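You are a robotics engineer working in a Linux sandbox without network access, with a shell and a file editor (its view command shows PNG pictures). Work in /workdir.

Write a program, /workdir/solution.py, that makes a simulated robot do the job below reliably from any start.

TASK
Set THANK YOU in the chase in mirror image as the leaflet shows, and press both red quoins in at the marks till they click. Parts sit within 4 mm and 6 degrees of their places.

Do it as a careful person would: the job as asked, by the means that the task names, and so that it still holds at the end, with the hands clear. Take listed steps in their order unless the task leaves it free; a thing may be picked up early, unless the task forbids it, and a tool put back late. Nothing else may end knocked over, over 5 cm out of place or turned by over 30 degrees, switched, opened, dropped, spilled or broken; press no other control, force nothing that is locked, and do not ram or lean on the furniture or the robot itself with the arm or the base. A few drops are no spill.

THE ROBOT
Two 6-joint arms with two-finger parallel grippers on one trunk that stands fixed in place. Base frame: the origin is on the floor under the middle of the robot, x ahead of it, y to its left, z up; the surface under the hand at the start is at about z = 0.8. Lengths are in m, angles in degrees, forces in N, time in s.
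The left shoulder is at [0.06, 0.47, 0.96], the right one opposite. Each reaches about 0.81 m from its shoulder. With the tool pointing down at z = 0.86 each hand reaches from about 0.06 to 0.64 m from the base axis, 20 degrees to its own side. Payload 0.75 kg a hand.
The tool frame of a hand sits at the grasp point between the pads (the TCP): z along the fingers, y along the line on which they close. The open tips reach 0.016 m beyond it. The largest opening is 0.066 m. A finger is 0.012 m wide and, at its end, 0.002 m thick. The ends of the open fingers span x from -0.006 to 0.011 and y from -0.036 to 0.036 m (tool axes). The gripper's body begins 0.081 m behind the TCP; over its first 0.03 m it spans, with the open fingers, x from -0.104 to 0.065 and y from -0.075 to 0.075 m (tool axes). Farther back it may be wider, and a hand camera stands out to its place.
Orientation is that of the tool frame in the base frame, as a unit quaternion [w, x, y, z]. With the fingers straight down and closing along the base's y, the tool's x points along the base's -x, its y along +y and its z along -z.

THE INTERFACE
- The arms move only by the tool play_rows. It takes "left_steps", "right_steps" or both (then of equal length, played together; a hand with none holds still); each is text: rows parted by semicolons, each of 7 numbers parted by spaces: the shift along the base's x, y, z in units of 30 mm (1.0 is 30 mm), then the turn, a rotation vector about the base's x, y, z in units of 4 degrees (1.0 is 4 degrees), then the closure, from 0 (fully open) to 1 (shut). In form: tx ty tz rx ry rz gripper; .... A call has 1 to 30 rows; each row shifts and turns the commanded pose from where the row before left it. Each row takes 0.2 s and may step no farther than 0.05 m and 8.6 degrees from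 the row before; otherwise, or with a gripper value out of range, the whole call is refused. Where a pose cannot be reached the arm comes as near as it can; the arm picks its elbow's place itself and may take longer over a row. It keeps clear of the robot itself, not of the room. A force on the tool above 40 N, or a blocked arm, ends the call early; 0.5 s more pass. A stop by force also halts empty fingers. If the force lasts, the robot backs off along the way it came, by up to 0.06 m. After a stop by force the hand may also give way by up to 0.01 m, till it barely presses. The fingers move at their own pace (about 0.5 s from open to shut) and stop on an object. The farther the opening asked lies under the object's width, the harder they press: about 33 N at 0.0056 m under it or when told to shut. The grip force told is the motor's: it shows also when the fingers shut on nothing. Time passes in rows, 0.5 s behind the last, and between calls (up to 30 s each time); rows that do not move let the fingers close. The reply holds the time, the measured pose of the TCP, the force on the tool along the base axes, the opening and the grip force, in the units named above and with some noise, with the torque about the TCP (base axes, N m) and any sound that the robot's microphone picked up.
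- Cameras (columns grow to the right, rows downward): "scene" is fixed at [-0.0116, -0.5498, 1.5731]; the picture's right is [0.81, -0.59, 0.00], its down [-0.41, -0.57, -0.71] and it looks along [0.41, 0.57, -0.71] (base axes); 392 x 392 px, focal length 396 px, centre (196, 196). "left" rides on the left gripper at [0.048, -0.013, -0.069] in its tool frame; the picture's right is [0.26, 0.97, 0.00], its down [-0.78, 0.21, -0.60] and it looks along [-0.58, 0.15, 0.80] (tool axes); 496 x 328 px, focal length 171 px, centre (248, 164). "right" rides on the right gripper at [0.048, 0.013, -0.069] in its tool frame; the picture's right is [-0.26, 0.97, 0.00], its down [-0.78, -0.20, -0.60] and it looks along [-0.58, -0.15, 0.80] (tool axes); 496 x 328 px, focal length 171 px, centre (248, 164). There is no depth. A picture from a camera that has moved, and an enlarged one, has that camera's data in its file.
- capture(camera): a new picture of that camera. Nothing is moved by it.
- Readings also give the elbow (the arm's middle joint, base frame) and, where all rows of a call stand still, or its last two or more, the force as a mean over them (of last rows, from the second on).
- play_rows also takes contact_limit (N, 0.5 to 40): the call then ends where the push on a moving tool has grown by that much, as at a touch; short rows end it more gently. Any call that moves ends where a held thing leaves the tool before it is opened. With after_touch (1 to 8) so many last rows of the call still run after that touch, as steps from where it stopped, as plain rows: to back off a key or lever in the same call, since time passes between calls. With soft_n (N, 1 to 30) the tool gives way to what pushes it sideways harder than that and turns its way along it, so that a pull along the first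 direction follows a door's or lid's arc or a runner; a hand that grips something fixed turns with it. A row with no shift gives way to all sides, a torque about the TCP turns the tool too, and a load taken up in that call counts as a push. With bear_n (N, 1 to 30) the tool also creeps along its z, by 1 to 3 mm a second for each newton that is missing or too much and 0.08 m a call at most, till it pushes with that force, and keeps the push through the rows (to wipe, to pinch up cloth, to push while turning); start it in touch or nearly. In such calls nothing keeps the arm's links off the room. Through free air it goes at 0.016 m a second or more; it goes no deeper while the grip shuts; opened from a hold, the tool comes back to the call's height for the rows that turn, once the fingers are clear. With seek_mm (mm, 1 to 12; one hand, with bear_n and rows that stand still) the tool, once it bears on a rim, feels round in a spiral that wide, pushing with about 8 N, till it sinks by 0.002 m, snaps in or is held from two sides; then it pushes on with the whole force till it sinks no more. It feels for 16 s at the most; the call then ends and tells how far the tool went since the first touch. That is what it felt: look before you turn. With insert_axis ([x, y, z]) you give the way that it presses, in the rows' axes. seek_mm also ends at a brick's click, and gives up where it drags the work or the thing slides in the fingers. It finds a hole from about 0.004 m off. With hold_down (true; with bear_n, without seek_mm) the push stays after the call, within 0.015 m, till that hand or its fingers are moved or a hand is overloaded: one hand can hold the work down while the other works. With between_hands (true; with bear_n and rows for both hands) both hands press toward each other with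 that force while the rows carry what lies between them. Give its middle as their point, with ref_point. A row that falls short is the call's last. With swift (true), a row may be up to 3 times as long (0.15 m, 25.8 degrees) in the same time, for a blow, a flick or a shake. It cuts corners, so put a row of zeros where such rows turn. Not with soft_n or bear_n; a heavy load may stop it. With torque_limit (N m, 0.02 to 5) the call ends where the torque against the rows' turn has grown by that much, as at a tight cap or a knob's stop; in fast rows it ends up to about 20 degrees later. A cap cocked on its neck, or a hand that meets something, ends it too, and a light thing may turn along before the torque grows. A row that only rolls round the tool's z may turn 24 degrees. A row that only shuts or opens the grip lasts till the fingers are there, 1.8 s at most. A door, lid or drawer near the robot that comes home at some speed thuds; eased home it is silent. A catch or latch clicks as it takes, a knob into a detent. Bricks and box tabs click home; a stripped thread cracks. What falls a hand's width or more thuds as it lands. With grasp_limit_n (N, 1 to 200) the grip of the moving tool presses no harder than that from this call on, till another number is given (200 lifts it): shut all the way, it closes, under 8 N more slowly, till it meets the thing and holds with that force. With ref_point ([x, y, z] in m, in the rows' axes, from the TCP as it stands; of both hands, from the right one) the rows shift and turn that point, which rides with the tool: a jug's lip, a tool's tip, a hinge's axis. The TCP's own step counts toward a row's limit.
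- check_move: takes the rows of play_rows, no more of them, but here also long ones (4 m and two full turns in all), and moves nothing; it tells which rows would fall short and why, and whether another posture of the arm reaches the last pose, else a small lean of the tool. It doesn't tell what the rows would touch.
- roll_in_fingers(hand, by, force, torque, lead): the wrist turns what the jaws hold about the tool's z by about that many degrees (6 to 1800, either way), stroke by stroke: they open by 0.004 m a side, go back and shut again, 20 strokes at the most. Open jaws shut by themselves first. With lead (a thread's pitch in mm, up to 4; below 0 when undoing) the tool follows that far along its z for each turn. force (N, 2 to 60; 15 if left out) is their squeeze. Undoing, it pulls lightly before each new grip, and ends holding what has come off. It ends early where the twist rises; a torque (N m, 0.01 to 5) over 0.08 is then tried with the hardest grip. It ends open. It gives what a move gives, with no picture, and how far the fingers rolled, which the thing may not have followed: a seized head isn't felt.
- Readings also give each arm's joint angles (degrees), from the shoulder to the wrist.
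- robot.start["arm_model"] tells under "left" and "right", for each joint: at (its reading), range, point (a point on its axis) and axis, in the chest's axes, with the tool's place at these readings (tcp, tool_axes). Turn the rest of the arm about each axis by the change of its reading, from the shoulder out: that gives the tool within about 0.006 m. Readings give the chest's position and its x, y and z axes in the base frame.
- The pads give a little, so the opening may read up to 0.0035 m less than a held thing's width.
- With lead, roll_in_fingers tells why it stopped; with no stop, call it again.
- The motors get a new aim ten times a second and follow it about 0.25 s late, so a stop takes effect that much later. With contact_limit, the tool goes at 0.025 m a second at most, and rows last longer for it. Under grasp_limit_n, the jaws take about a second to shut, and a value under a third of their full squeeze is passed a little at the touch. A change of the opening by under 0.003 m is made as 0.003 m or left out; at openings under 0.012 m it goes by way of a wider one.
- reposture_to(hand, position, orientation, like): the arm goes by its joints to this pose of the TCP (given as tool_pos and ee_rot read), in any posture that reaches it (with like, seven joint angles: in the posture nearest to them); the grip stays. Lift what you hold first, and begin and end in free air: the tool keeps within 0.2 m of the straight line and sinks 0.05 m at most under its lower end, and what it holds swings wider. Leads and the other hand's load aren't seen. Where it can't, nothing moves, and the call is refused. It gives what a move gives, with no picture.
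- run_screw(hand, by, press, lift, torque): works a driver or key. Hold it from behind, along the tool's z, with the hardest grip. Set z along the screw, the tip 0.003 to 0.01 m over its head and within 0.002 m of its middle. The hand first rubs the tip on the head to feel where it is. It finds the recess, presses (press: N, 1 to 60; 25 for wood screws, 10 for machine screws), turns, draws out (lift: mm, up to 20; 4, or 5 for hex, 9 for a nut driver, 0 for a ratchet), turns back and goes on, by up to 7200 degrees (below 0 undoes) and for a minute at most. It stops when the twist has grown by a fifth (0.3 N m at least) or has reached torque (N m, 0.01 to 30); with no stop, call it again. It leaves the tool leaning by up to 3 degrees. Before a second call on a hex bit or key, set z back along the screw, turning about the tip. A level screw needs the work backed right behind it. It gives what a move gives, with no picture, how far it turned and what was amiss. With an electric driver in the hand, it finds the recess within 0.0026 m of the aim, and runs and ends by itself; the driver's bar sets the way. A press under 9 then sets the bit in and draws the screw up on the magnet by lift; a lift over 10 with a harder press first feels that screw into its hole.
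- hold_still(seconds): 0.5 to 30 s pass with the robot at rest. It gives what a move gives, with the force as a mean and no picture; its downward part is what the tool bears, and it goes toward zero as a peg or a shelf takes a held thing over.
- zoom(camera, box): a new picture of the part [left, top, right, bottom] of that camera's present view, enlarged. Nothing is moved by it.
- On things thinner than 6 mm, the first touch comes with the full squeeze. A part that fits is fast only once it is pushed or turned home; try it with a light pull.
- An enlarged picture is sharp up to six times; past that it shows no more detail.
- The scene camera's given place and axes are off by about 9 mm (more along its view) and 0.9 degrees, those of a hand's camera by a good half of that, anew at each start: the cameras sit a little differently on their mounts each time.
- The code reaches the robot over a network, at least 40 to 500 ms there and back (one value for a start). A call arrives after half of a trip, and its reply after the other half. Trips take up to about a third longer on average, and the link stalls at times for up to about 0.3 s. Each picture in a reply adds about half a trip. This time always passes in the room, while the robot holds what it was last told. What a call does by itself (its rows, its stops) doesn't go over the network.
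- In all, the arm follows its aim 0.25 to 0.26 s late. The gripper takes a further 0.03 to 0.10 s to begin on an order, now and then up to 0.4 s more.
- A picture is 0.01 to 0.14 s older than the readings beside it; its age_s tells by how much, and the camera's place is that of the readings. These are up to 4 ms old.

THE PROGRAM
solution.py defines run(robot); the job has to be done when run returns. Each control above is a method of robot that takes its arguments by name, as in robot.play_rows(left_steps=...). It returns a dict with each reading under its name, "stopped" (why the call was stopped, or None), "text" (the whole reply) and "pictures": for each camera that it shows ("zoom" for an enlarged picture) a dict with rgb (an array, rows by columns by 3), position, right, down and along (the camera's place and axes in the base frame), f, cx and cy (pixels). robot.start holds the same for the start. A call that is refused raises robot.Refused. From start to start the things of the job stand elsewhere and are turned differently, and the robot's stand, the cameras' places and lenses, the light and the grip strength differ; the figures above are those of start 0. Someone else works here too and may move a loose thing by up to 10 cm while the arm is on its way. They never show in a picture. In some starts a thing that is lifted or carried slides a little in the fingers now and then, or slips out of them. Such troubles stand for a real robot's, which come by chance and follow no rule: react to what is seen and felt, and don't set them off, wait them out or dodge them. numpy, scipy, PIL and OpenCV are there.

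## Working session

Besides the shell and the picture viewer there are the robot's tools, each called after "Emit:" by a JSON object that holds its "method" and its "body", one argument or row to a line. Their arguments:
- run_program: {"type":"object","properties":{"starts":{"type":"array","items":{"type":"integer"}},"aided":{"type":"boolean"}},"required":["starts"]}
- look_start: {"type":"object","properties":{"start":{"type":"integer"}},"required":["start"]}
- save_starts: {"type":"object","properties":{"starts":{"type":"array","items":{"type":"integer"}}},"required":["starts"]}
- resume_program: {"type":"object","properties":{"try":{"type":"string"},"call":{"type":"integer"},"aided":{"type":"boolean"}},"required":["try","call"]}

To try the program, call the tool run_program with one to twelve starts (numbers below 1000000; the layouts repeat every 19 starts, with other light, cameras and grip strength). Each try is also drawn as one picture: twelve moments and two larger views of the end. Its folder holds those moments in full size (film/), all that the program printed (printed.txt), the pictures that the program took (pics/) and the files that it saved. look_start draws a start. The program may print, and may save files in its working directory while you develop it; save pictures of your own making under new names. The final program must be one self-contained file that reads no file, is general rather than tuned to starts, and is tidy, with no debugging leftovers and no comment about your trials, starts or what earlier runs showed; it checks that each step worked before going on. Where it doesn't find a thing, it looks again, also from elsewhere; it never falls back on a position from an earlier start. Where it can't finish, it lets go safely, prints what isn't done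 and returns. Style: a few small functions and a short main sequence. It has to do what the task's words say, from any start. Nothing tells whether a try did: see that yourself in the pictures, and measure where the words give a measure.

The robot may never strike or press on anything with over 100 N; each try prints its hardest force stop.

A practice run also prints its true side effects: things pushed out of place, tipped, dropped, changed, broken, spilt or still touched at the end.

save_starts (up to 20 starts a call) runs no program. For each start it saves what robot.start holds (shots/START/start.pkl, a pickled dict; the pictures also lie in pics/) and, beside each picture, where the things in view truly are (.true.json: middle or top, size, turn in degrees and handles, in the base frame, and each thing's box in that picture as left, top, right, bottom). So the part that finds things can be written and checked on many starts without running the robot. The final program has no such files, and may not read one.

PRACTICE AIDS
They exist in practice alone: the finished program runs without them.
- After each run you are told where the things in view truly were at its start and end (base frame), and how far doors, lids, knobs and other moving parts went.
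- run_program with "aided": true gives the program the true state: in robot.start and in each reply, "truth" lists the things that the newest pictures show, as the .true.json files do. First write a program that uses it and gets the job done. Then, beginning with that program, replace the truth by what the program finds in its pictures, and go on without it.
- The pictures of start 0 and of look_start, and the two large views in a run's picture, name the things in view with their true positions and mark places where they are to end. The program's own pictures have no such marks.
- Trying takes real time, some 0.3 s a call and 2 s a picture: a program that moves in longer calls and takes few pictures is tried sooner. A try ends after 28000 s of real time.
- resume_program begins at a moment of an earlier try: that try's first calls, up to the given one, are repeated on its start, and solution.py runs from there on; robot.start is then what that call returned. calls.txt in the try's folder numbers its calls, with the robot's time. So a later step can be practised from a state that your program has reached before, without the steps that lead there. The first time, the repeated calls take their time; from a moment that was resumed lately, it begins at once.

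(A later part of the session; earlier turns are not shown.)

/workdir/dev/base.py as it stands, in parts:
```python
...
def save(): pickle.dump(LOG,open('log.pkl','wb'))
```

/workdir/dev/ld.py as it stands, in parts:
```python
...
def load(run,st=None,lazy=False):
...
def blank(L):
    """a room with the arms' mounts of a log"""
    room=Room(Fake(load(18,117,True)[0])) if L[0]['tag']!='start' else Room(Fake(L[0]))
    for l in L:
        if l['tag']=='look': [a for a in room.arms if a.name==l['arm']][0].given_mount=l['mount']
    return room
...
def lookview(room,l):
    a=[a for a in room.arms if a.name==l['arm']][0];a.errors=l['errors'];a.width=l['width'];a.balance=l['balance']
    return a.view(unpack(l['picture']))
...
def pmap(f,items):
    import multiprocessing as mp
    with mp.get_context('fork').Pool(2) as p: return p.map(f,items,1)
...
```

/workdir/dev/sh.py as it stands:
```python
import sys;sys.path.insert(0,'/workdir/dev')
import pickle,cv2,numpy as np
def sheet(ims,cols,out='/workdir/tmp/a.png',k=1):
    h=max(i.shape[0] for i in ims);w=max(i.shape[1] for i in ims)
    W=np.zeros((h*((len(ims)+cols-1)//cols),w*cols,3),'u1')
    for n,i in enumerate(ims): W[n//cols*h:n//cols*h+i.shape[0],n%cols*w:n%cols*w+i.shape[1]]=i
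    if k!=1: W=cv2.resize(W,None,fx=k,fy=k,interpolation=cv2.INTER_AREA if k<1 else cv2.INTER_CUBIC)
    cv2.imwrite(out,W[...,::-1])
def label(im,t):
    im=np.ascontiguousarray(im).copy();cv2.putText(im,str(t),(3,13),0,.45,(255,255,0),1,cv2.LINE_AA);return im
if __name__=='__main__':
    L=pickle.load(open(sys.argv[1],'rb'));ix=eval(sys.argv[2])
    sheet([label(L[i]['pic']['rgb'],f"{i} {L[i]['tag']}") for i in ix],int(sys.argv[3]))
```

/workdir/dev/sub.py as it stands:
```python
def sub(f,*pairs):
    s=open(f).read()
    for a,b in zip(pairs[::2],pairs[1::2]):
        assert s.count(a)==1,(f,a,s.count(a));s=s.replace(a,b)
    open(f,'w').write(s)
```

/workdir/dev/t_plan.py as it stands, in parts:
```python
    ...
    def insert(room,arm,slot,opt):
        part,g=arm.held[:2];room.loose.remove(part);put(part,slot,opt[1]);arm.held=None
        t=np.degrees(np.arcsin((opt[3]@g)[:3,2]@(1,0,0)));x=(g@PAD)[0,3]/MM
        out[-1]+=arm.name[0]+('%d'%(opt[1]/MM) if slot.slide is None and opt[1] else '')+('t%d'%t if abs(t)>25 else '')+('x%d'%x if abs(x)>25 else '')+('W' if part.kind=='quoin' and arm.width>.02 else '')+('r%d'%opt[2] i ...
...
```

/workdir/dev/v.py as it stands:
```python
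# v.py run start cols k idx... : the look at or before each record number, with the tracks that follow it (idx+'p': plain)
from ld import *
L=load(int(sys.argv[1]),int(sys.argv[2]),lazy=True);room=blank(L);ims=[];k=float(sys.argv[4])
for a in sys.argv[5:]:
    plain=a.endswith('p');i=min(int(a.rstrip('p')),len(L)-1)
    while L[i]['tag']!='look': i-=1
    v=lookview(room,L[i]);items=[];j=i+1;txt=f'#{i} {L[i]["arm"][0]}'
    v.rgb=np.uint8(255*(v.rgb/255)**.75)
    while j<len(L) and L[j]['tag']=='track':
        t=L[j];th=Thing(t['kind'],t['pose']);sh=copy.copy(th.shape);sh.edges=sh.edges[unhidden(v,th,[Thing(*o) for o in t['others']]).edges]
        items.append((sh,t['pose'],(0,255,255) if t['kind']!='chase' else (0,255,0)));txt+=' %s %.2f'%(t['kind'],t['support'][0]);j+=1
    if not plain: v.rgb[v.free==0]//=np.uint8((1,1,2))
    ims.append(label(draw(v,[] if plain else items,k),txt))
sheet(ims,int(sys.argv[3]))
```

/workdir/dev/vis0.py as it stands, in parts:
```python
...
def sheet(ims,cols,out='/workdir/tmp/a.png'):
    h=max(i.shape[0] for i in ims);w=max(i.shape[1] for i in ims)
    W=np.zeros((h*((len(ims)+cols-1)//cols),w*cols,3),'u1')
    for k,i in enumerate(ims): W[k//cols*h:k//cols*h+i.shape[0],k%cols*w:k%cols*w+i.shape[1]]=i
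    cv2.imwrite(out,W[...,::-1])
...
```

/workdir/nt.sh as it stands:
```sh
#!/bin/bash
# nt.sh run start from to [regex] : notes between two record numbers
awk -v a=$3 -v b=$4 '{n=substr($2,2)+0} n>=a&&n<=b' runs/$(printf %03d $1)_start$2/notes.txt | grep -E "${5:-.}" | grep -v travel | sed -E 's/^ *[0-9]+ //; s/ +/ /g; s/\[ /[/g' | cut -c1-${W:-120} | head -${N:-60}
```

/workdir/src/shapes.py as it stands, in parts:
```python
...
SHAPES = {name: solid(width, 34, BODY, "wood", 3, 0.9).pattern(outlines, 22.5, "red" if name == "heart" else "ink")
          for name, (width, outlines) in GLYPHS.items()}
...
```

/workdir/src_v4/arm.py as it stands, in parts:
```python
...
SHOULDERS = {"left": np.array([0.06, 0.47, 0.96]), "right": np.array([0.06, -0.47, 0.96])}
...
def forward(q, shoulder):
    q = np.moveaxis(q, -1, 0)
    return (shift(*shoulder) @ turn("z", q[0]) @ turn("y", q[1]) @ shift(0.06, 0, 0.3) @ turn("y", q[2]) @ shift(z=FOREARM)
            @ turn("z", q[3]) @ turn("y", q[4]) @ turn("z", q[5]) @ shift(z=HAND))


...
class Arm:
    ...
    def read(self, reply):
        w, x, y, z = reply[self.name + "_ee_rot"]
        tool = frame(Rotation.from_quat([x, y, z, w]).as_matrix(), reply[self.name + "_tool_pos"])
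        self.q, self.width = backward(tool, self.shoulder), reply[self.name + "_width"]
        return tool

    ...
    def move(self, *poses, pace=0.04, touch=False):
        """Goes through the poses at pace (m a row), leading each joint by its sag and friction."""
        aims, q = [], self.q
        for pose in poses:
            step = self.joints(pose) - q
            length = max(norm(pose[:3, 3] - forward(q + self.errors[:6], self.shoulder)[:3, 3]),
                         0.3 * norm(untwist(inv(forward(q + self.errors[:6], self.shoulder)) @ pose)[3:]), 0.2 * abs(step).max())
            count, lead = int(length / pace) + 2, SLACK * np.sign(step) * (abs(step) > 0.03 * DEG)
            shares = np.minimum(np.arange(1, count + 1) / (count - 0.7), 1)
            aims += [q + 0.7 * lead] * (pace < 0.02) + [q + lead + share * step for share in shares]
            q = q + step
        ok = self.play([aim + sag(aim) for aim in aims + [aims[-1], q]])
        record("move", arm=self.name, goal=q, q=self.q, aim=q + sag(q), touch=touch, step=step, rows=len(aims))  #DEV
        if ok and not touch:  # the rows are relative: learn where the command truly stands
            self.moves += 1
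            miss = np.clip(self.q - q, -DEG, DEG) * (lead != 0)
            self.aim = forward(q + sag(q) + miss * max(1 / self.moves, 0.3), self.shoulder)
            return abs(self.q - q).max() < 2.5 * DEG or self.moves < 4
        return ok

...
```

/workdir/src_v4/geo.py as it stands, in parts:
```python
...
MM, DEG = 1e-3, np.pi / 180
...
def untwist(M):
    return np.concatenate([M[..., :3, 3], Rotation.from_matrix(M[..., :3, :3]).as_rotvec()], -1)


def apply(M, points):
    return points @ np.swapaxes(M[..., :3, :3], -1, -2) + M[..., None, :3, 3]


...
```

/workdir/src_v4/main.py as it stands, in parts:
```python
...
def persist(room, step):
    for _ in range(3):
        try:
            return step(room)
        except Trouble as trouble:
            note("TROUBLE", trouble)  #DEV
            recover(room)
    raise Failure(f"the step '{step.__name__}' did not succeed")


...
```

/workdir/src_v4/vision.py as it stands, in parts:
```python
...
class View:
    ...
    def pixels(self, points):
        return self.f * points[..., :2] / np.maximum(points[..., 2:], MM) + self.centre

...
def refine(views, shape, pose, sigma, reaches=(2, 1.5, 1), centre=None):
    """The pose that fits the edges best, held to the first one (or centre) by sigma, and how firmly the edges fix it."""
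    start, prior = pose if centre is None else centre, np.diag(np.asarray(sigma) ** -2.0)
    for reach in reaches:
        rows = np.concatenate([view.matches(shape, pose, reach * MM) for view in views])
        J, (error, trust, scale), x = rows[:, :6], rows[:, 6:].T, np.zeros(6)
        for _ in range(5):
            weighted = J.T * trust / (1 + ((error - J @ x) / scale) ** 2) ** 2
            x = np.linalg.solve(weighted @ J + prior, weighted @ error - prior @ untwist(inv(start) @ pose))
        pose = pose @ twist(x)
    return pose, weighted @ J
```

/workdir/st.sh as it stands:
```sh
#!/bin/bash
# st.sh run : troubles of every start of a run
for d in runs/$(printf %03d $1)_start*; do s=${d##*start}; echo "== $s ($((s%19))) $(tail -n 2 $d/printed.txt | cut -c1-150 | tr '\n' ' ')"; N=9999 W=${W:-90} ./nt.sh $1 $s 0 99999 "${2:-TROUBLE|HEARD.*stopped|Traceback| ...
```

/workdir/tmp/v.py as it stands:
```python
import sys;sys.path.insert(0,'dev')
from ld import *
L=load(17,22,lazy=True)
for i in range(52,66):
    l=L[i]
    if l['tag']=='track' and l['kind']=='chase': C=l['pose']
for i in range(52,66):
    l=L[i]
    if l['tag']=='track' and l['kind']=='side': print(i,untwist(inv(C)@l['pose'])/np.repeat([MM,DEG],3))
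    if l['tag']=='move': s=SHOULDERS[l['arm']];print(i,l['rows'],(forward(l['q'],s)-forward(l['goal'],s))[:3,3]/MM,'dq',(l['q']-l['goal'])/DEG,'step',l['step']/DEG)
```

View /workdir/tmp/a.png

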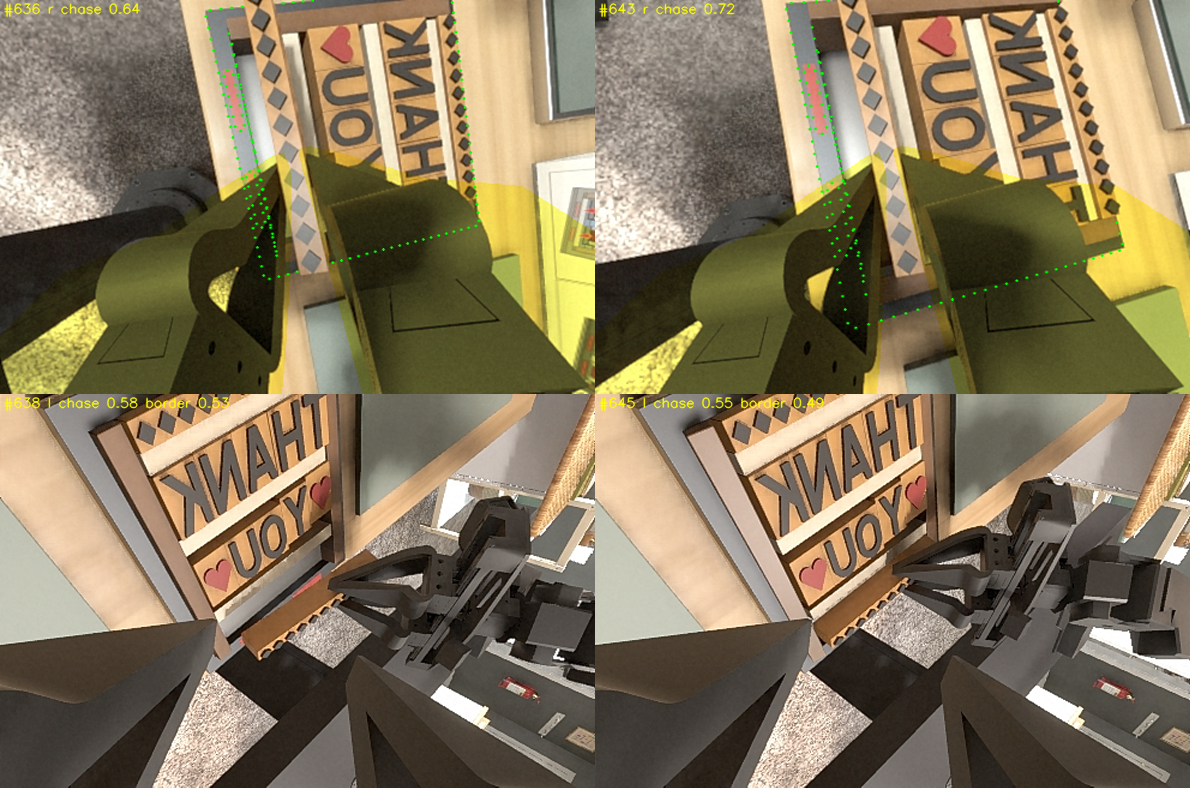

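```bash
cd /workdir; cat > dev/t_ins.py <<'EOF'
# t_ins.py run start : lower corners of the held stick in the chase's axes before and after each insertion that failed
from ld import *
import re
run,st=map(int,sys.argv[1:3]);L=load(run,st,True);txt=open('runs/%03d_start%d/notes.txt'%(run,st)).read()
for m in re.finditer(r'#(\d+) inserted (\w+) (\(.*?\)) rise (\S+) (\S+)',txt):
    n=int(m[1])
    if not(int(sys.argv[3])<=n<=int(sys.argv[4])): continue
    T=[i for i in range(n) if L[i]['tag']=='track' and L[i]['kind']==m[2]][-2:]
    print(n,m[2],m[3],m[4],m[5])
    for i in T:
        O=dict((k,M) for k,M in L[i]['others']);C=O['chase'];M=inv(C)@L[i]['pose'];H=apply(M,SHAPES[m[2]].hull)/MM;H=H[np.argsort(H[:,0])]
        e=[h[np.argsort(h[:,2])[:2]] for h in (H[:4],H[4:])]
        print('   ',*[f'x{h[:,0].mean():.1f} y{h[:,1].min():.1f}..{h[:,1].max():.1f} z{h[:,2].min()-8:.1f} |' for h in e])
    print('    others',[(k,(inv(C)@M)[:2,3].round(4)*1000) for k,M in L[T[-1]]['others'] if k in('side','spacer','border') and abs((inv(C)@M)[:2,3]).max()<.09 and ((inv(C)@M)[1,3]<-.02 or k=='side')])
EOF
python3 dev/t_ins.py 31 144 600 800 | cut -c1-200;  python3 dev/t_ins.py 31 175 160 220 | cut -c1-200
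```

```text
604 spacer (3.142 0.031 15) -0.344 0.849
    x-62.7 y-62.7..-53.1 z41.1 | x68.7 y-62.8..-53.1 z53.7 |
    x-67.0 y-62.8..-53.2 z-0.3 | x65.0 y-62.8..-53.1 z0.8 |
    others [('side', array([-71.70,   0.20])), ('side', array([ 72.90,   0.20]))]
648 border (3.142 0.017 15) 14.923 16.176
    x-62.0 y-61.1..-48.6 z34.1 | x69.1 y-62.1..-49.5 z49.3 |
    x-68.5 y-56.7..-44.2 z15.9 | x63.5 y-56.3..-43.8 z15.0 |
    others [('side', array([-71.70,   0.20])), ('side', array([ 72.90,   0.20])), ('spacer', array([ -0.90, -40.30]))]
665 border (3.142 0.017 15) 2.683 11.460
    x-60.3 y-63.3..-50.8 z33.8 | x71.0 y-63.6..-51.0 z47.8 |
    x-66.1 y-58.6..-46.2 z2.8 | x65.6 y-60.8..-48.3 z11.2 |
    others [('side', array([-71.70,   0.20])), ('side', array([ 72.90,   0.20])), ('spacer', array([ -0.90, -40.30]))]
682 border (3.142 0.017 15) 13.622 18.615
    x-58.9 y-64.0..-51.4 z35.2 | x72.6 y-64.1..-51.5 z47.2 |
    x-69.2 y-58.2..-45.7 z18.4 | x62.7 y-57.9..-45.4 z13.7 |
    others [('side', array([-71.70,   0.20])), ('side', array([ 72.90,   0.20])), ('spacer', array([ -0.90, -40.30]))]
699 border (3.142 0.017 15) 14.662 15.692
    x-57.4 y-62.7..-50.1 z35.3 | x73.7 y-63.4..-50.9 z50.9 |
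    x-68.4 y-56.1..-43.7 z15.4 | x63.6 y-56.7..-44.2 z14.8 |
    others [('side', array([-71.70,   0.20])), ('side', array([ 72.90,   0.20])), ('spacer', array([ -0.90, -40.30]))]
716 border (3.142 0.017 15) -0.646 2.034
    x-57.7 y-61.6..-49.0 z38.1 | x73.8 y-62.7..-50.1 z50.4 |
    x-67.1 y-61.1..-48.6 z1.9 | x64.9 y-61.1..-48.6 z-0.6 |
    others [('side', array([-71.70,   0.20])), ('side', array([ 72.90,   0.20])), ('spacer', array([ -0.90, -40.30]))]
760 blue (3.142 0.013 15) 20.434 22.068
    x-58.4 y-74.5..-62.0 z37.0 | x72.9 y-73.6..-61.1 z50.7 |
    x-70.4 y-67.8..-55.4 z20.6 | x61.6 y-67.5..-55.0 z21.7 |
    others [('side', array([-71.70,   0.20])), ('side', array([ 72.90,   0.20])), ('spacer', array([  0.00, -28.50])), ('border', array([ -0.90, -51.50]))]
777 blue (3.142 0.013 15) 15.766 18.613
    x-60.3 y-73.1..-60.5 z33.5 | x70.9 y-73.4..-60.8 z47.7 |
    x-69.6 y-66.2..-53.7 z18.2 | x62.4 y-66.1..-53.6 z15.9 |
    others [('side', array([-71.70,   0.20])), ('side', array([ 72.90,   0.20])), ('spacer', array([  0.00, -28.50])), ('border', array([ -0.90, -51.50]))]
794 blue (3.142 0.013 15) 1.663 7.563
    x-59.8 y-74.2..-61.6 z34.8 | x71.7 y-73.4..-60.8 z46.7 |
    x-66.8 y-69.4..-56.9 z7.3 | x65.1 y-67.8..-55.3 z1.8 |
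    others [('side', array([-71.70,   0.20])), ('side', array([ 72.90,   0.20])), ('spacer', array([  0.00, -28.50])), ('border', array([ -0.90, -51.50]))]
182 border (0.000 0.014 0) 1.393 19.118
    x-72.3 y51.4..64.4 z53.8 | x58.6 y51.5..64.5 z37.0 |
    x-68.2 y49.7..62.7 z18.9 | x62.6 y47.4..60.4 z1.6 |
    others [('side', array([-71.40,   1.00])), ('side', array([ 70.00,   0.30]))]
199 border (0.000 0.010 0) 1.196 18.589
    x-71.8 y54.3..67.3 z49.4 | x59.2 y54.9..67.9 z33.1 |
    x-67.9 y54.6..67.6 z18.4 | x63.0 y53.4..66.4 z1.4 |
    others [('side', array([-71.40,   1.00])), ('side', array([ 70.00,   0.30]))]
216 border (0.000 0.014 -10) -0.688 0.933
    x-74.3 y49.2..62.1 z48.5 | x56.9 y49.3..62.1 z33.7 |
    x-66.3 y50.4..63.2 z0.9 | x65.7 y50.4..63.2 z-0.7 |
    others [('side', array([-71.40,   1.00])), ('side', array([ 70.00,   0.30]))]
```

```bash
cd /workdir; cat > dev/t_fr.py <<'EOF'
from ld import *
def one(d):
    L=load(d,None,True);out=[]
    for h in SHOULDERS:
        M=[l for l in L if l['tag']=='move' and l['arm']==h and not l['touch']][6:]
        E=np.degrees([l['q']-l['goal'] for l in M]);S=np.degrees([l['step'] for l in M]);r=[];s=[]
        for j in range(6):
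            k=(abs(S[:,j])>.7)&(abs(E).max(1)<2.5);a=-E[k,j]*np.sign(S[k,j]);r.append(np.median(a));s.append(1.48*np.median(abs(a-r[-1])))
        out.append(f"{h[0]} {np.round(r,2)} sd{np.round(s,2)[1:3]}")
    return d[5:]+' '+' '.join(out)
print(*pmap(one,sorted(glob.glob('runs/0%s_start*'%sys.argv[1]))),sep='\n')
EOF
python3 dev/t_fr.py '3[01]'
```

```text
030_start138 l [ 0.03 -0.06  0.08  0.06  0.08  0.00] sd[ 0.22  0.34] r [-0.04  0.07  0.00  0.03  0.01 -0.09] sd[ 0.25  0.38]
030_start146 l [-0.03  0.02 -0.05  0.04  0.05  0.02] sd[ 0.26  0.38] r [-0.08  0.03 -0.08  0.02  0.03 -0.03] sd[ 0.23  0.21]
030_start147 l [-0.00 -0.01  0.07  0.05  0.06 -0.06] sd[ 0.33  0.43] r [-0.04  0.01  0.07 -0.02  0.05 -0.09] sd[ 0.26  0.33]
030_start150 l [-0.10  0.05  0.10  0.03  0.02 -0.05] sd[ 0.23  0.27] r [-0.04  0.03  0.09 -0.02  0.04  0.08] sd[ 0.22  0.24]
030_start156 l [-0.01  0.01  0.01  0.03  0.06 -0.02] sd[ 0.21  0.31] r [-0.00 -0.00  0.02  0.04  0.02 -0.05] sd[ 0.15  0.34]
030_start160 l [-0.04  0.02  0.11 -0.00  0.07  0.03] sd[ 0.25  0.38] r [ 0.04 -0.02  0.03  0.04  0.02  0.04] sd[ 0.24  0.38]
031_start144 l [-0.00 -0.02  0.01  0.04 -0.00 -0.00] sd[ 0.24  0.28] r [-0.04 -0.01  0.07 -0.01 -0.05 -0.08] sd[ 0.12  0.27]
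031_start148 l [-0.01  0.06  0.01  0.06  0.08 -0.04] sd[ 0.25  0.40] r [ 0.00 -0.03 -0.09  0.07  0.09 -0.04] sd[ 0.24  0.36]
031_start152 l [ 0.06 -0.08  0.04  0.04  0.05  0.02] sd[ 0.23  0.37] r [-0.04  0.01  0.04  0.02  0.10  0.02] sd[ 0.29  0.33]
031_start154 l [-0.00 -0.06  0.02  0.05  0.06 -0.07] sd[ 0.26  0.37] r [ 0.00 -0.01  0.10  0.05  0.06 -0.10] sd[ 0.23  0.41]
031_start175 l [ 0.00  0.04  0.02  0.03  0.02 -0.02] sd[ 0.31  0.37] r [ 0.04  0.04  0.13  0.02  0.02  0.02] sd[ 0.19  0.25]
031_start179 l [-0.05 -0.01  0.11 -0.02  0.07  0.04] sd[ 0.26  0.33] r [ 0.02 -0.01  0.06 -0.00  0.01  0.01] sd[ 0.21  0.34]
```

```bash
cd /workdir; cat > dev/t_ce.py <<'EOF'
from ld import *
def one(d):
    L=load(d,None,True);out=[]
    for h in SHOULDERS:
        for n,(i,l) in enumerate([(i,l) for i,l in enumerate(L) if l['tag']=='move' and l['arm']==h]):
            if l['touch']: continue
            e=untwist(inv(forward(l['goal'],SHOULDERS[h]))@forward(l['q'],SHOULDERS[h]))
            out.append((d[5:],h[0],n,i,norm(e[:3])/MM,norm(e[3:])/DEG,abs(l['q']-l['goal']).max()/DEG))
    return out
R=sum(pmap(one,sorted(glob.glob('runs/0%s_start*'%sys.argv[1]))),[]);A=np.array([r[2:] for r in R])
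for n in range(7): print(n,np.percentile(A[A[:,0]==n][:,2:],[50,100],axis=0).ravel())
print(np.percentile(A[A[:,0]>6][:,2:],[50,90,99,99.9],axis=0).T)
for r in R:
    if r[2]>2 and (r[4]>11 or r[5]>2.5 or r[6]>2.2): print(r[:4],np.round(r[4:],1))
EOF
python3 dev/t_ce.py '[23][0189]' | tail -40
```

```text
0 [  6.57   0.99   0.96  10.97   1.37   1.62]
1 [ 2.80  0.41  0.56  5.53  1.28  3.44]
2 [ 2.16  0.40  0.55  6.15  0.91  1.59]
3 [ 2.05  0.35  0.48  6.62  0.56  2.90]
4 [ 2.21  0.27  0.39  7.58  0.69  1.55]
5 [ 1.45  0.26  0.34  6.48  0.71  2.96]
6 [ 2.05  0.29  0.46  7.29  0.83  1.75]
[[  1.81   3.49   5.45  12.82]
 [  0.28   0.53   0.86   1.49]
 [  0.37   0.73   1.30   2.33]]
('028_start133', 'r', 98, 730) [ 16.40   1.90   3.90]
('029_start134', 'l', 139, 859) [ 2.70  1.40  2.30]
('029_start145', 'l', 118, 730) [ 454.90  127.60   94.50]
('029_start145', 'l', 164, 961) [ 12.70   1.30   1.20]
('029_start145', 'l', 175, 1044) [ 12.80   1.40   1.70]
('029_start145', 'l', 186, 1127) [ 12.10   1.30   0.90]
('029_start145', 'l', 197, 1210) [ 14.50   1.50   3.00]
('030_start147', 'l', 76, 365) [ 13.20   1.50   1.80]
('031_start144', 'r', 3, 21) [ 4.50  0.50  2.90]
('031_start144', 'r', 5, 38) [ 6.50  0.30  3.00]
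('031_start175', 'l', 158, 811) [ 12.60   1.50   2.40]
```

```bash
cd /workdir; cat > tmp/e3.py <<'EOF'
import sys; sys.path.insert(0,'dev')
from sub import sub
sub('src/arm.py','''            return abs(self.q - q).max() < 2.5 * DEG or self.moves < 4
''','''            error = untwist(inv(poses[-1]) @ self.pose)
            return norm(error[:3]) < 0.02 and norm(error[3:]) < 4 * DEG
''')
sub('src/main.py','range(3)','range(5)')
EOF
python3 tmp/e3.py; ./mk.sh src/main.py
```

```text
(no output)
```

Emit:
{"method": "run_program", "body": {
  "starts": [189,193,199,200,206,196]
}}

```text
start 189: the program ran to its end; ended at 1233 s after 511 calls; force stops 0; side effects: none; picture: runs/032_start189/film.png
truly, at the start (base frame, m): printing chase middle [0.364, -0.045, 0.809], turned -95.0 degrees; letter t block middle [0.303, 0.403, 0.82], turned 29.0 degrees; letter h block middle [0.462, 0.31, 0.82], turned 62.0 degrees; letter a block middle [0.497, 0.105, 0.817], turned -126.0 degrees; letter n block middle [0.323, 0.103, 0.82], turned -73.0 degrees; letter k block middle [0.266, 0.353, 0.817], turned 91.0 degrees; heart block middle [0.414, 0.208, 0.82], turned -24.0 degrees; letter y block middle [0.295, 0.264, 0.82], turned -60.0 degrees; letter o block middle [0.378, 0.112, 0.82], turned -123.0 degrees; letter u block middle [0.359, 0.306, 0.82], turned -42.0 degrees; heart block middle [0.328, 0.175, 0.82], turned -117.0 degrees; long side stick middle [0.385, -0.203, 0.817], turned -4.0 degrees; long side stick middle [0.372, -0.403, 0.817], turned -4.0 degrees; diamond border middle [0.38, -0.283, 0.82], turned -4.0 degrees; diamond border middle [0.429, -0.481, 0.82], turned 16.0 degrees; pale spacer stick middle [0.382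, -0.243, 0.817], turned -4.0 degrees
truly, at the end (base frame, m): printing chase middle [0.366, -0.044, 0.809], turned -94.0 degrees; letter t block middle [0.399, -0.1, 0.82], turned -94.0 degrees; letter h block middle [0.401, -0.075, 0.82], turned -94.0 degrees; letter a block middle [0.403, -0.047, 0.82], turned -94.0 degrees; letter n block middle [0.405, -0.02, 0.82], turned -94.0 degrees; letter k block middle [0.408, 0.007, 0.82], turned -94.0 degrees; heart block middle [0.364, 0.01, 0.82], turned -94.0 degrees; letter y block middle [0.357, -0.07, 0.82], turned -94.0 degrees; letter o block middle [0.36, -0.042, 0.82], turned -94.0 degrees; letter u block middle [0.362, -0.016, 0.82], turned -94.0 degrees; heart block middle [0.355, -0.096, 0.82], turned -94.0 degrees; long side stick middle [0.372, 0.029, 0.817], turned -4.0 degrees; long side stick middle [0.36, -0.118, 0.817], turned -4.0 degrees; diamond border middle [0.437, -0.049, 0.82], turned 86.0 degrees; diamond border middle [0.326, -0.041, 0.82], turned 86.0 degrees; pale spacer stick middle [0.425, -0.048, 0.817], turned -94.0 degrees
20 1300

start 193: the program ran to its end; ended at 1349 s after 544 calls; force stops 0; side effects: none; picture: runs/032_start193/film.png
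truly, at the start (base frame, m): printing chase middle [0.388, 0.068, 0.809], turned -91.0 degrees; letter t block middle [0.496, 0.455, 0.819], turned 169.0 degrees; letter h block middle [0.497, 0.394, 0.816], turned 160.0 degrees; letter a block middle [0.378, 0.533, 0.817], turned 58.0 degrees; letter n block middle [0.456, 0.512, 0.82], turned -19.0 degrees; letter k block middle [0.455, 0.336, 0.82], turned -139.0 degrees; heart block middle [0.324, 0.219, 0.82], turned -119.0 degrees; letter y block middle [0.266, 0.328, 0.817], turned -71.0 degrees; letter o block middle [0.38, 0.292, 0.82], turned -64.0 degrees; letter u block middle [0.377, 0.377, 0.82], turned 77.0 degrees; heart block middle [0.358, 0.474, 0.82], turned -75.0 degrees; long side stick middle [0.283, -0.144, 0.817], turned -92.0 degrees; long side stick middle [0.367, -0.273, 0.817], turned -5.0 degrees; diamond border middle [0.377, -0.154, 0.82], turned -5.0 degrees; diamond border middle [0.36, -0.353, 0.82], turned -5.0 degrees; pale spacer stick middle [0.38, -0.114, 0.817], turned -5.0 degrees
truly, at the end (base frame, m): printing chase middle [0.39, 0.075, 0.809], turned -93.0 degrees; letter t block middle [0.425, 0.019, 0.82], turned -93.0 degrees; letter h block middle [0.427, 0.044, 0.82], turned 87.0 degrees; letter a block middle [0.428, 0.071, 0.82], turned -93.0 degrees; letter n block middle [0.429, 0.099, 0.82], turned -93.0 degrees; letter k block middle [0.43, 0.125, 0.82], turned -93.0 degrees; heart block middle [0.381, 0.021, 0.82], turned -93.0 degrees; letter y block middle [0.383, 0.048, 0.82], turned -93.0 degrees; letter o block middle [0.384, 0.075, 0.82], turned -93.0 degrees; letter u block middle [0.385, 0.101, 0.82], turned -93.0 degrees; heart block middle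 [0.386, 0.127, 0.82], turned -93.0 degrees; long side stick middle [0.394, 0.148, 0.817], turned -3.0 degrees; long side stick middle [0.387, 0.001, 0.817], turned -3.0 degrees; diamond border middle [0.461, 0.071, 0.82], turned 87.0 degrees; diamond border middle [0.351, 0.076, 0.82], turned -93.0 degrees; pale spacer stick middle [0.45, 0.071, 0.817], turned 87.0 degrees
20 1470

start 199: the program ran to its end; ended at 1313 s after 542 calls; force stops 0; side effects: none; picture: runs/032_start199/film.png
truly, at the start (base frame, m): printing chase middle [0.401, 0.016, 0.809], turned -94.0 degrees; letter t block middle [0.407, 0.246, 0.82], turned 1.0 degrees; letter h block middle [0.321, 0.154, 0.817], turned -117.0 degrees; letter a block middle [0.519, 0.366, 0.82], turned 0.0 degrees; letter n block middle [0.312, 0.478, 0.816], turned 172.0 degrees; heart block middle [0.401, 0.369, 0.82], turned 104.0 degrees; letter y block middle [0.324, 0.361, 0.82], turned -84.0 degrees; letter o block middle [0.321, 0.242, 0.82], turned -42.0 degrees; letter u block middle [0.405, 0.186, 0.82], turned 38.0 degrees; heart block middle [0.35, 0.309, 0.82], turned -76.0 degrees; long side stick middle [0.432, -0.144, 0.817], turned -30.0 degrees; long side stick middle [0.43, -0.33, 0.817], turned 0.0 degrees; diamond border middle [0.43, -0.21, 0.82], turned 0.0 degrees; diamond border middle [0.469, -0.405, 0.82], turned -9.0 degrees; pale spacer stick middle [0.313, -0.184, 0.805], turned 93.0 degrees; pale spacer stick middle [0.43, -0.29, 0.817], turned 0.0 degrees
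truly, at the end (base frame, m): printing chase middle [0.402, 0.02, 0.809], turned -95.0 degrees; letter t block middle [0.435, -0.036, 0.82], turned -95.0 degrees; letter h block middle [0.437, -0.01, 0.82], turned -95.0 degrees; letter a block middle [0.44, 0.017, 0.82], turned -95.0 degrees; letter n block middle [0.442, 0.044, 0.82], turned -95.0 degrees; letter k block middle [0.445, 0.071, 0.82], turned -95.0 degrees; heart block middle [0.391, -0.032, 0.82], turned -95.0 degrees; letter y block middle [0.393, -0.005, 0.82], turned -95.0 degrees; letter o block middle [0.396, 0.022, 0.82], turned 85.0 degrees; letter u block middle [0.398, 0.048, 0.82], turned -95.0 degrees; heart block middle [0.401, 0.074, 0.82], turned -95.0 degrees; long side stick middle [0.409, 0.094, 0.817], turned 175.0 degrees; long side stick middle [0.395, -0.053, 0.817], turned 175.0 degrees; diamond border middle [0.473, 0.015, 0.82], turned 85.0 degrees; diamond border middle [0.363, 0.025, 0.82], turned 85.0 degrees; pale spacer stick middle [0.374, 0.023, 0.817], turned -95.0 degrees
20 1376

start 200: the program ran to its end; ended at 1131 s after 471 calls; force stops 0; side effects: none; picture: runs/032_start200/film.png
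truly, at the start (base frame, m): printing chase middle [0.406, 0.025, 0.809], turned -89.0 degrees; letter t block middle [0.388, 0.478, 0.817], turned -9.0 degrees; letter h block middle [0.385, 0.408, 0.82], turned 54.0 degrees; letter a block middle [0.442, 0.456, 0.82], turned -6.0 degrees; letter n block middle [0.33, 0.156, 0.82], turned 24.0 degrees; letter k block middle [0.326, 0.483, 0.816], turned 126.0 degrees; heart block middle [0.524, 0.241, 0.82], turned 43.0 degrees; letter y block middle [0.349, 0.319, 0.82], turned -14.0 degrees; letter o block middle [0.443, 0.208, 0.82], turned 5.0 degrees; letter u block middle [0.48, 0.336, 0.82], turned 117.0 degrees; heart block middle [0.365, 0.239, 0.82], turned 143.0 degrees; long side stick middle [0.424, -0.142, 0.817], turned 1.0 degrees; long side stick middle [0.426, -0.342, 0.817], turned 1.0 degrees; diamond border middle [0.425, -0.222, 0.82], turned 1.0 degrees; diamond border middle [0.427, -0.422, 0.82], turned 1.0 degrees; pale spacer stick middle [0.424, -0.182, 0.817], turned 1.0 degrees
truly, at the end (base frame, m): printing chase middle [0.409, 0.028, 0.809], turned -90.0 degrees; letter t block middle [0.447, -0.026, 0.82], turned -90.0 degrees; letter h block middle [0.447, 0.0, 0.82], turned 90.0 degrees; letter a block middle [0.447, 0.027, 0.82], turned -90.0 degrees; letter n block middle [0.446, 0.055, 0.82], turned -90.0 degrees; letter k block middle [0.446, 0.081, 0.82], turned -90.0 degrees; heart block middle [0.402, 0.081, 0.82], turned -90.0 degrees; letter y block middle [0.403, 0.001, 0.82], turned -90.0 degrees; letter o block middle [0.403, 0.029, 0.82], turned 90.0 degrees; letter u block middle [0.402, 0.055, 0.82], turned -90.0 degrees; heart block middle [0.403, -0.026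, 0.82], turned -90.0 degrees; long side stick middle [0.409, -0.046, 0.817], turned -180.0 degrees; long side stick middle [0.409, 0.101, 0.817], turned -180.0 degrees; diamond border middle [0.48, 0.028, 0.82], turned 90.0 degrees; diamond border middle [0.369, 0.029, 0.82], turned -90.0 degrees; pale spacer stick middle [0.469, 0.028, 0.817], turned 90.0 degrees
20 1198

start 206: the program ran to its end; ended at 1154 s after 501 calls; force stops 0; side effects: none; picture: runs/032_start206/film.png
truly, at the start (base frame, m): printing chase middle [0.439, 0.051, 0.809], turned -90.0 degrees; letter t block middle [0.452, 0.376, 0.82], turned 38.0 degrees; letter h block middle [0.41, 0.288, 0.82], turned 150.0 degrees; letter a block middle [0.588, 0.229, 0.812], turned 154.0 degrees; letter n block middle [0.404, 0.204, 0.817], turned 126.0 degrees; letter k block middle [0.455, 0.516, 0.82], turned -46.0 degrees; heart block middle [0.462, 0.451, 0.82], turned -36.0 degrees; letter y block middle [0.483, 0.222, 0.82], turned -40.0 degrees; letter o block middle [0.529, 0.39, 0.82], turned -34.0 degrees; letter u block middle [0.395, 0.529, 0.82], turned 82.0 degrees; heart block middle [0.391, 0.353, 0.82], turned 163.0 degrees; long side stick middle [0.5, -0.11, 0.817], turned -174.0 degrees; long side stick middle [0.484, -0.306, 0.817], turned 4.0 degrees; diamond border middle [0.475, -0.187, 0.82], turned 4.0 degrees; diamond border middle [0.49, -0.386, 0.82], turned 4.0 degrees; pale spacer stick middle [0.381, -0.161, 0.817], turned -90.0 degrees
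truly, at the end (base frame, m): printing chase middle [0.442, 0.052, 0.809], turned -90.0 degrees; letter t block middle [0.48, -0.001, 0.82], turned -90.0 degrees; letter h block middle [0.48, 0.025, 0.82], turned -90.0 degrees; letter k block middle [0.481, 0.106, 0.82], turned -90.0 degrees; heart block middle [0.437, 0.106, 0.82], turned -90.0 degrees; letter y block middle [0.436, 0.027, 0.82], turned -90.0 degrees; letter o block middle [0.436, 0.054, 0.82], turned 90.0 degrees; letter u block middle [0.436, 0.08, 0.82], turned -90.0 degrees; heart block middle [0.436, -0.001, 0.82], turned -90.0 degrees; long side stick middle [0.443, 0.126, 0.817], turned 180.0 degrees; long side stick middle [0.441, -0.021, 0.817], turned 180.0 degrees; diamond border middle [0.403, 0.053, 0.82], turned 89.0 degrees; diamond border middle [0.514, 0.053, 0.82], turned 90.0 degrees; pale spacer stick middle [0.502, 0.053, 0.817], turned 90.0 degrees; pale spacer stick middle [0.414, 0.053, 0.817], turned 90.0 degrees; pale spacer stick middle [0.458, 0.053, 0.817], turned 90.0 degrees
20 1190

start 196: the program ran to its end; ended at 1302 s after 555 calls; force stops 0; side effects: none; picture: runs/032_start196/film.png
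truly, at the start (base frame, m): printing chase middle [0.475, 0.171, 0.809], turned 89.0 degrees; letter t block middle [0.471, 0.446, 0.82], turned -86.0 degrees; letter h block middle [0.5, 0.549, 0.82], turned -133.0 degrees; letter a block middle [0.596, 0.46, 0.817], turned -162.0 degrees; letter n block middle [0.42, 0.376, 0.82], turned -97.0 degrees; letter k block middle [0.439, 0.517, 0.82], turned -133.0 degrees; heart block middle [0.467, 0.634, 0.816], turned -136.0 degrees; letter y block middle [0.532, 0.456, 0.82], turned 135.0 degrees; letter o block middle [0.472, 0.324, 0.82], turned 178.0 degrees; letter u block middle [0.595, 0.515, 0.817], turned -136.0 degrees; heart block middle [0.412, 0.419, 0.82], turned -90.0 degrees; long side stick middle [0.47, 0.014, 0.817], turned -3.0 degrees; long side stick middle [0.461, -0.186, 0.817], turned -3.0 degrees; diamond border middle [0.466, -0.066, 0.82], turned -3.0 degrees; diamond border middle [0.565, -0.096, 0.82], turned -88.0 degrees; pale spacer stick middle [0.447, -0.025, 0.817], turned -173.0 degrees
truly, at the end (base frame, m): printing chase middle [0.472, 0.172, 0.809], turned 90.0 degrees; letter t block middle [0.434, 0.226, 0.82], turned 90.0 degrees; letter h block middle [0.434, 0.2, 0.82], turned 90.0 degrees; letter a block middle [0.434, 0.172, 0.82], turned 90.0 degrees; letter n block middle [0.434, 0.145, 0.82], turned 90.0 degrees; letter k block middle [0.434, 0.118, 0.82], turned 90.0 degrees; heart block middle [0.478, 0.226, 0.82], turned 90.0 degrees; letter y block middle [0.478, 0.199, 0.82], turned 90.0 degrees; letter o block middle [0.478, 0.171, 0.82], turned -90.0 degrees; letter u block middle [0.478, 0.144, 0.82], turned 90.0 degrees; heart block middle [0.478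, 0.118, 0.82], turned 90.0 degrees; long side stick middle [0.472, 0.098, 0.817], turned 0.0 degrees; long side stick middle [0.472, 0.245, 0.817], turned 0.0 degrees; diamond border middle [0.401, 0.172, 0.82], turned -90.0 degrees; diamond border middle [0.512, 0.172, 0.82], turned -90.0 degrees; pale spacer stick middle [0.412, 0.172, 0.817], turned 90.0 degrees
20 1357
```

```bash
cd /workdir; ./st.sh 32; grep -h MISREAD runs/032*/notes.txt | cut -c1-120; ls runs/032_start206 runs/032_start206/film; cat > dev/ends.py <<'EOF'
# ends.py run : the last overview look of each start
from ld import *
ims=[]
for d in sorted(glob.glob('runs/%03d_start*'%int(sys.argv[1]))):
    L=load(d,None,True);room=blank(L);i=max(i for i,l in enumerate(L) if l['tag']=='look');v=lookview(room,L[i]);C=L[i+1]['pose']
    src=v.pixels(apply(inv(v.camera)@C,np.array([(-.1,.1,.028),(.1,.1,.028),(.1,-.1,.028),(-.1,-.1,.028)])));S=330
    ims.append(label(cv2.warpPerspective(np.uint8(255*(v.rgb/255)**.8),cv2.getPerspectiveTransform(np.float32(src),np.float32([(0,0),(S,0),(S,S),(0,S)])),(S,S),flags=cv2.INTER_CUBIC),d.split('start')[1]))
sheet(ims,3)
EOF
python3 dev/ends.py 32
```

```text
== 189 (18) 20 1300 

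quoin 18: #702 (left hand): the held thing left the tool; the commanded pose; #703  left arm was stopped;
== 193 (3) 20 1470 

blue 17: #633  blue did not go in; #650  blue did not go in; #667  blue did not go in; #684  blue did not go in; #701  blue did not go in; #718  blue did not go in; #735  blue did not go in;
== 196 (6) 20 1357 

side 1: #111 (right hand): the held thing left the tool; the commanded pos; #112  right arm was stopped;
== 199 (9) 20 1376 

side 0: #76  chase is not where it was; #88  chase is not where it was; #100  chase is not where it was; #112  chase is not where it was;
== 200 (10) 20 1198 

== 206 (16) 20 1190 

spacer 9: #358 (right hand): the held thing left the tool; the commanded pos; #359  right arm was stopped;
  816 #509 glyph Y -13.437 [-46. -25. -46.] 13.567 MISREAD
runs/032_start206:
calls.txt
film
film.png
log.pkl
log1.pkl
notes.txt
pics
printed.txt
solution.py

runs/032_start206/film:
00_0s.png
01_38s.png
02_82s.png
03_119s.png
04_186s.png
05_264s.png
06_379s.png
07_531s.png
08_743s.png
09_873s.png
10_1028s.png
11_1154s.png
```

View /workdir/tmp/a.png

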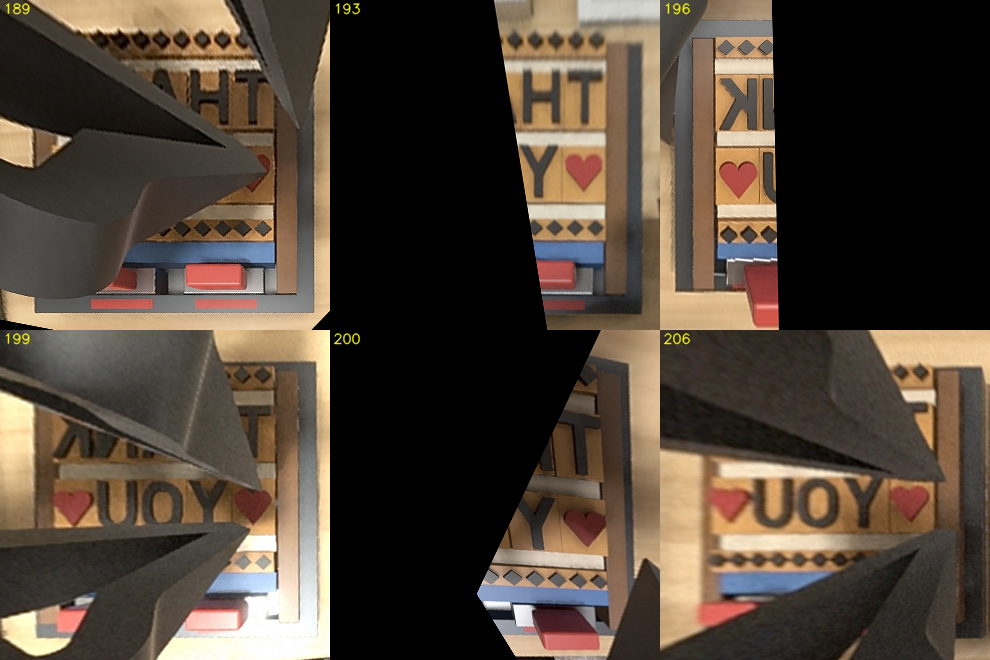

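```bash
cd /workdir; python3 -c "
from PIL import Image
im=Image.open('runs/032_start206/film.png');print(im.size);w,h=im.size;im.crop((0,int(h*.55),w,h)).save('tmp/a.png')"; N=30 W=170 ./nt.sh 32 199 55 125 'HEARD|TROUBLE|track chase|flat|plan'; python3 dev/t_ins.py 32 193 570 760 | cut -c1-170 | grep -v others; N=30 W=170 ./nt.sh 32 193 560 625 'slid|placed'; grep -l MISREAD runs/032*/notes.txt
```

```text
(1280, 1000)
#60 flat [0.4172 0.3244 0.8002] (0.407 0.503 497.071)
#61 plan side right insert (2.491 3.599 2.491)
#71 plan side right insert (3.052)
#75 track chase [-0.5 -0. 0.1 0. 0. 0.2] 0.258 gain [-0.] 
#76 TROUBLE the chase is not where it was
#83 flat [0.4036 0.0203 0.8 ] (0.542 0.490 564.911)
#83 plan side right insert (3.564)
#87 track chase [-1.4 -0. 0.4 -0.1 0. -0.3] 0.099 gain [0.] 
#88 TROUBLE the chase is not where it was
#95 flat [0.4045 0.0199 0.8 ] (0.497 0.572 552.077)
#95 plan side right insert (4.051)
#99 track chase [0. 0. 0. 0. 0. -0.] 0.000 gain [0.] 
#100 TROUBLE the chase is not where it was
#107 flat [0.4038 0.0204 0.7998] (0.520 0.516 596.755)
#107 plan side right insert (4.563)
#111 track chase [0.1 -0. -0. 0. -0. 0.1] 0.216 gain [1.] 
#112 TROUBLE the chase is not where it was
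#119 flat [0.4037 0.02 0.8003] (0.522 0.408 641.946)
#119 plan side right set_down (4.736)
588 border (3.142 0.016 15) 0.595 0.994
    x-63.4 y-62.7..-50.1 z39.9 | x67.9 y-63.1..-50.5 z53.6 |
    x-66.9 y-56.6..-44.1 z0.7 | x65.1 y-57.0..-44.4 z0.8 |
632 blue (3.142 0.012 15) 11.367 19.458
    x-60.9 y-72.2..-59.6 z40.2 | x70.2 y-72.6..-60.1 z55.6 |
    x-68.2 y-68.0..-55.5 z11.5 | x63.6 y-66.8..-54.4 z19.2 |
649 blue (3.142 0.012 15) 12.266 19.571
    x-59.6 y-71.1..-58.5 z31.8 | x71.3 y-72.3..-59.7 z48.3 |
    x-67.9 y-67.9..-55.4 z12.5 | x63.9 y-66.1..-53.7 z19.1 |
666 blue (3.142 0.012 15) 14.417 15.536
    x-60.2 y-71.1..-58.5 z34.5 | x71.2 y-71.1..-58.6 z46.8 |
    x-69.7 y-67.1..-54.6 z14.5 | x62.3 y-64.6..-52.1 z15.3 |
683 blue (3.142 0.012 15) -1.256 15.824
    x-57.6 y-70.9..-58.4 z35.3 | x73.4 y-71.7..-59.1 z51.6 |
    x-68.1 y-70.5..-58.0 z15.7 | x62.8 y-66.6..-54.0 z-1.1 |
700 blue (3.142 0.012 15) -0.306 12.189
    x-56.4 y-70.7..-58.1 z37.9 | x74.7 y-71.7..-59.1 z53.2 |
    x-67.3 y-69.7..-57.2 z12.1 | x64.0 y-66.9..-54.3 z-0.2 |
717 blue (3.142 0.012 15) -1.368 11.838
    x-57.7 y-71.2..-58.7 z33.9 | x73.4 y-72.5..-59.9 z48.8 |
    x-67.8 y-71.6..-59.1 z11.7 | x63.5 y-67.4..-54.8 z-1.2 |
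734 blue (3.142 0.012 15) -0.727 13.046
    x-56.1 y-70.8..-58.2 z37.0 | x75.0 y-71.6..-59.0 z52.8 |
    x-67.5 y-69.9..-57.4 z13.0 | x63.7 y-66.4..-53.8 z-0.6 |
#563 placed spacer [-0.5 -2.6 -0.1 0.2 0.1 -1.4] 0.584 
#595 slid -0.805 -0.169 0.819
#607 placed border [-0.7 -4.2 0.5 0.1 0.2 -3.1] 0.556 
runs/032_start199/notes.txt
```

View /workdir/tmp/a.png

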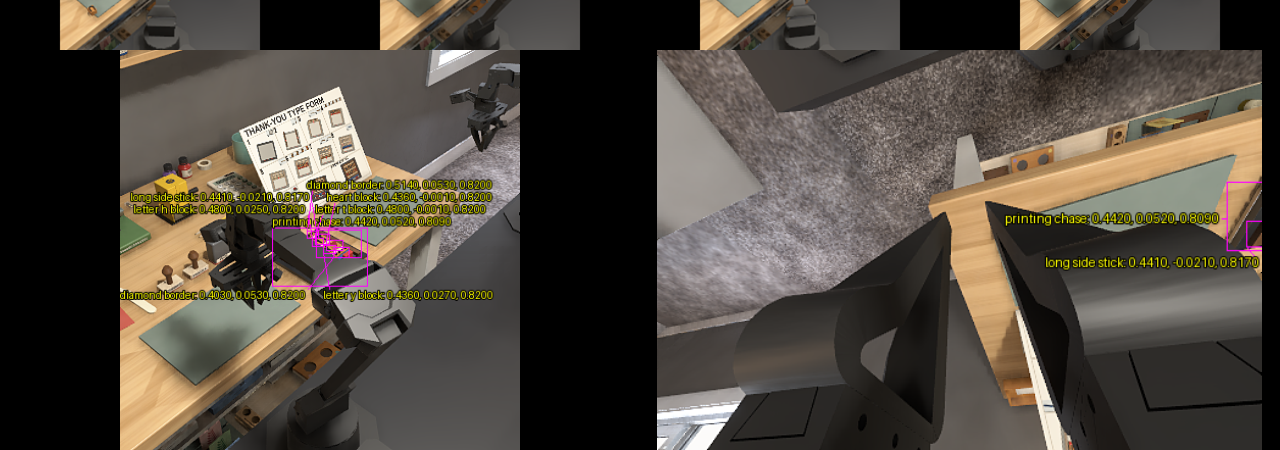

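```bash
cd /workdir; python3 dev/v.py 32 199 2 1 74 86 98 110; cp tmp/a.png tmp/b.png; python3 dev/v.py 32 193 2 1.1 627p 629p 695p 697p;  N=30 W=170 ./nt.sh 32 199 500 530 'glyph|track|plan|TROUBLE'
```

```text
#502 track chase [-0.2 0.1 0.1 0.4 0.2 -0. ] 0.595 gain [1.] 
#503 track Y [-0.3 -0.1 0.4 0.1 0.2 0. ] 0.470 gain [3. -13. -8. -15. -23.] 
#507 track chase [0.2 0.1 -0.2 0.3 -0.2 0. ] 0.565 gain [1.] 
#508 track Y [-0.9 0.3 -0.2 0.4 -0.5 0. ] 0.450 gain [2. -27. -22. -21. -26. -17. -19. -4. -11. -25. 1.] 
#509 glyph Y -13.437 [-46. -25. -46.] 13.567 MISREAD
#512 track chase [0.1 3.7 -0.6 -0. -0. -0.1] 0.606 gain [1.] 
#516 track chase [0.3 -3.4 -0.3 0.2 0.1 0.2] 0.681 gain [0.] 
#517 track Y [-0.9 0. 0.1 0.5 -0.6 -0.1] 0.449 gain [2. -70. -103. -125. -125. -65. -136. -117. -85. -141. -98.] 
#518 glyph Y 61.559 [-95. -106. -96.] -90.482 
#519 plan O left insert (0.064 22.303)
#522 track O [0.5 0.5 -0.3 -0.1 -0.3 0.1] 0.657 gain [0.] 
#523 glyph O 49.077 [-67. 0. -67.] -21.485 
#527 track O [0.1 -0.2 0.2 0.2 -0.5 -0. ] 0.613 gain [-0. -33. -24. -33. -51.] 
#528 plan O left insert (0.490)
```

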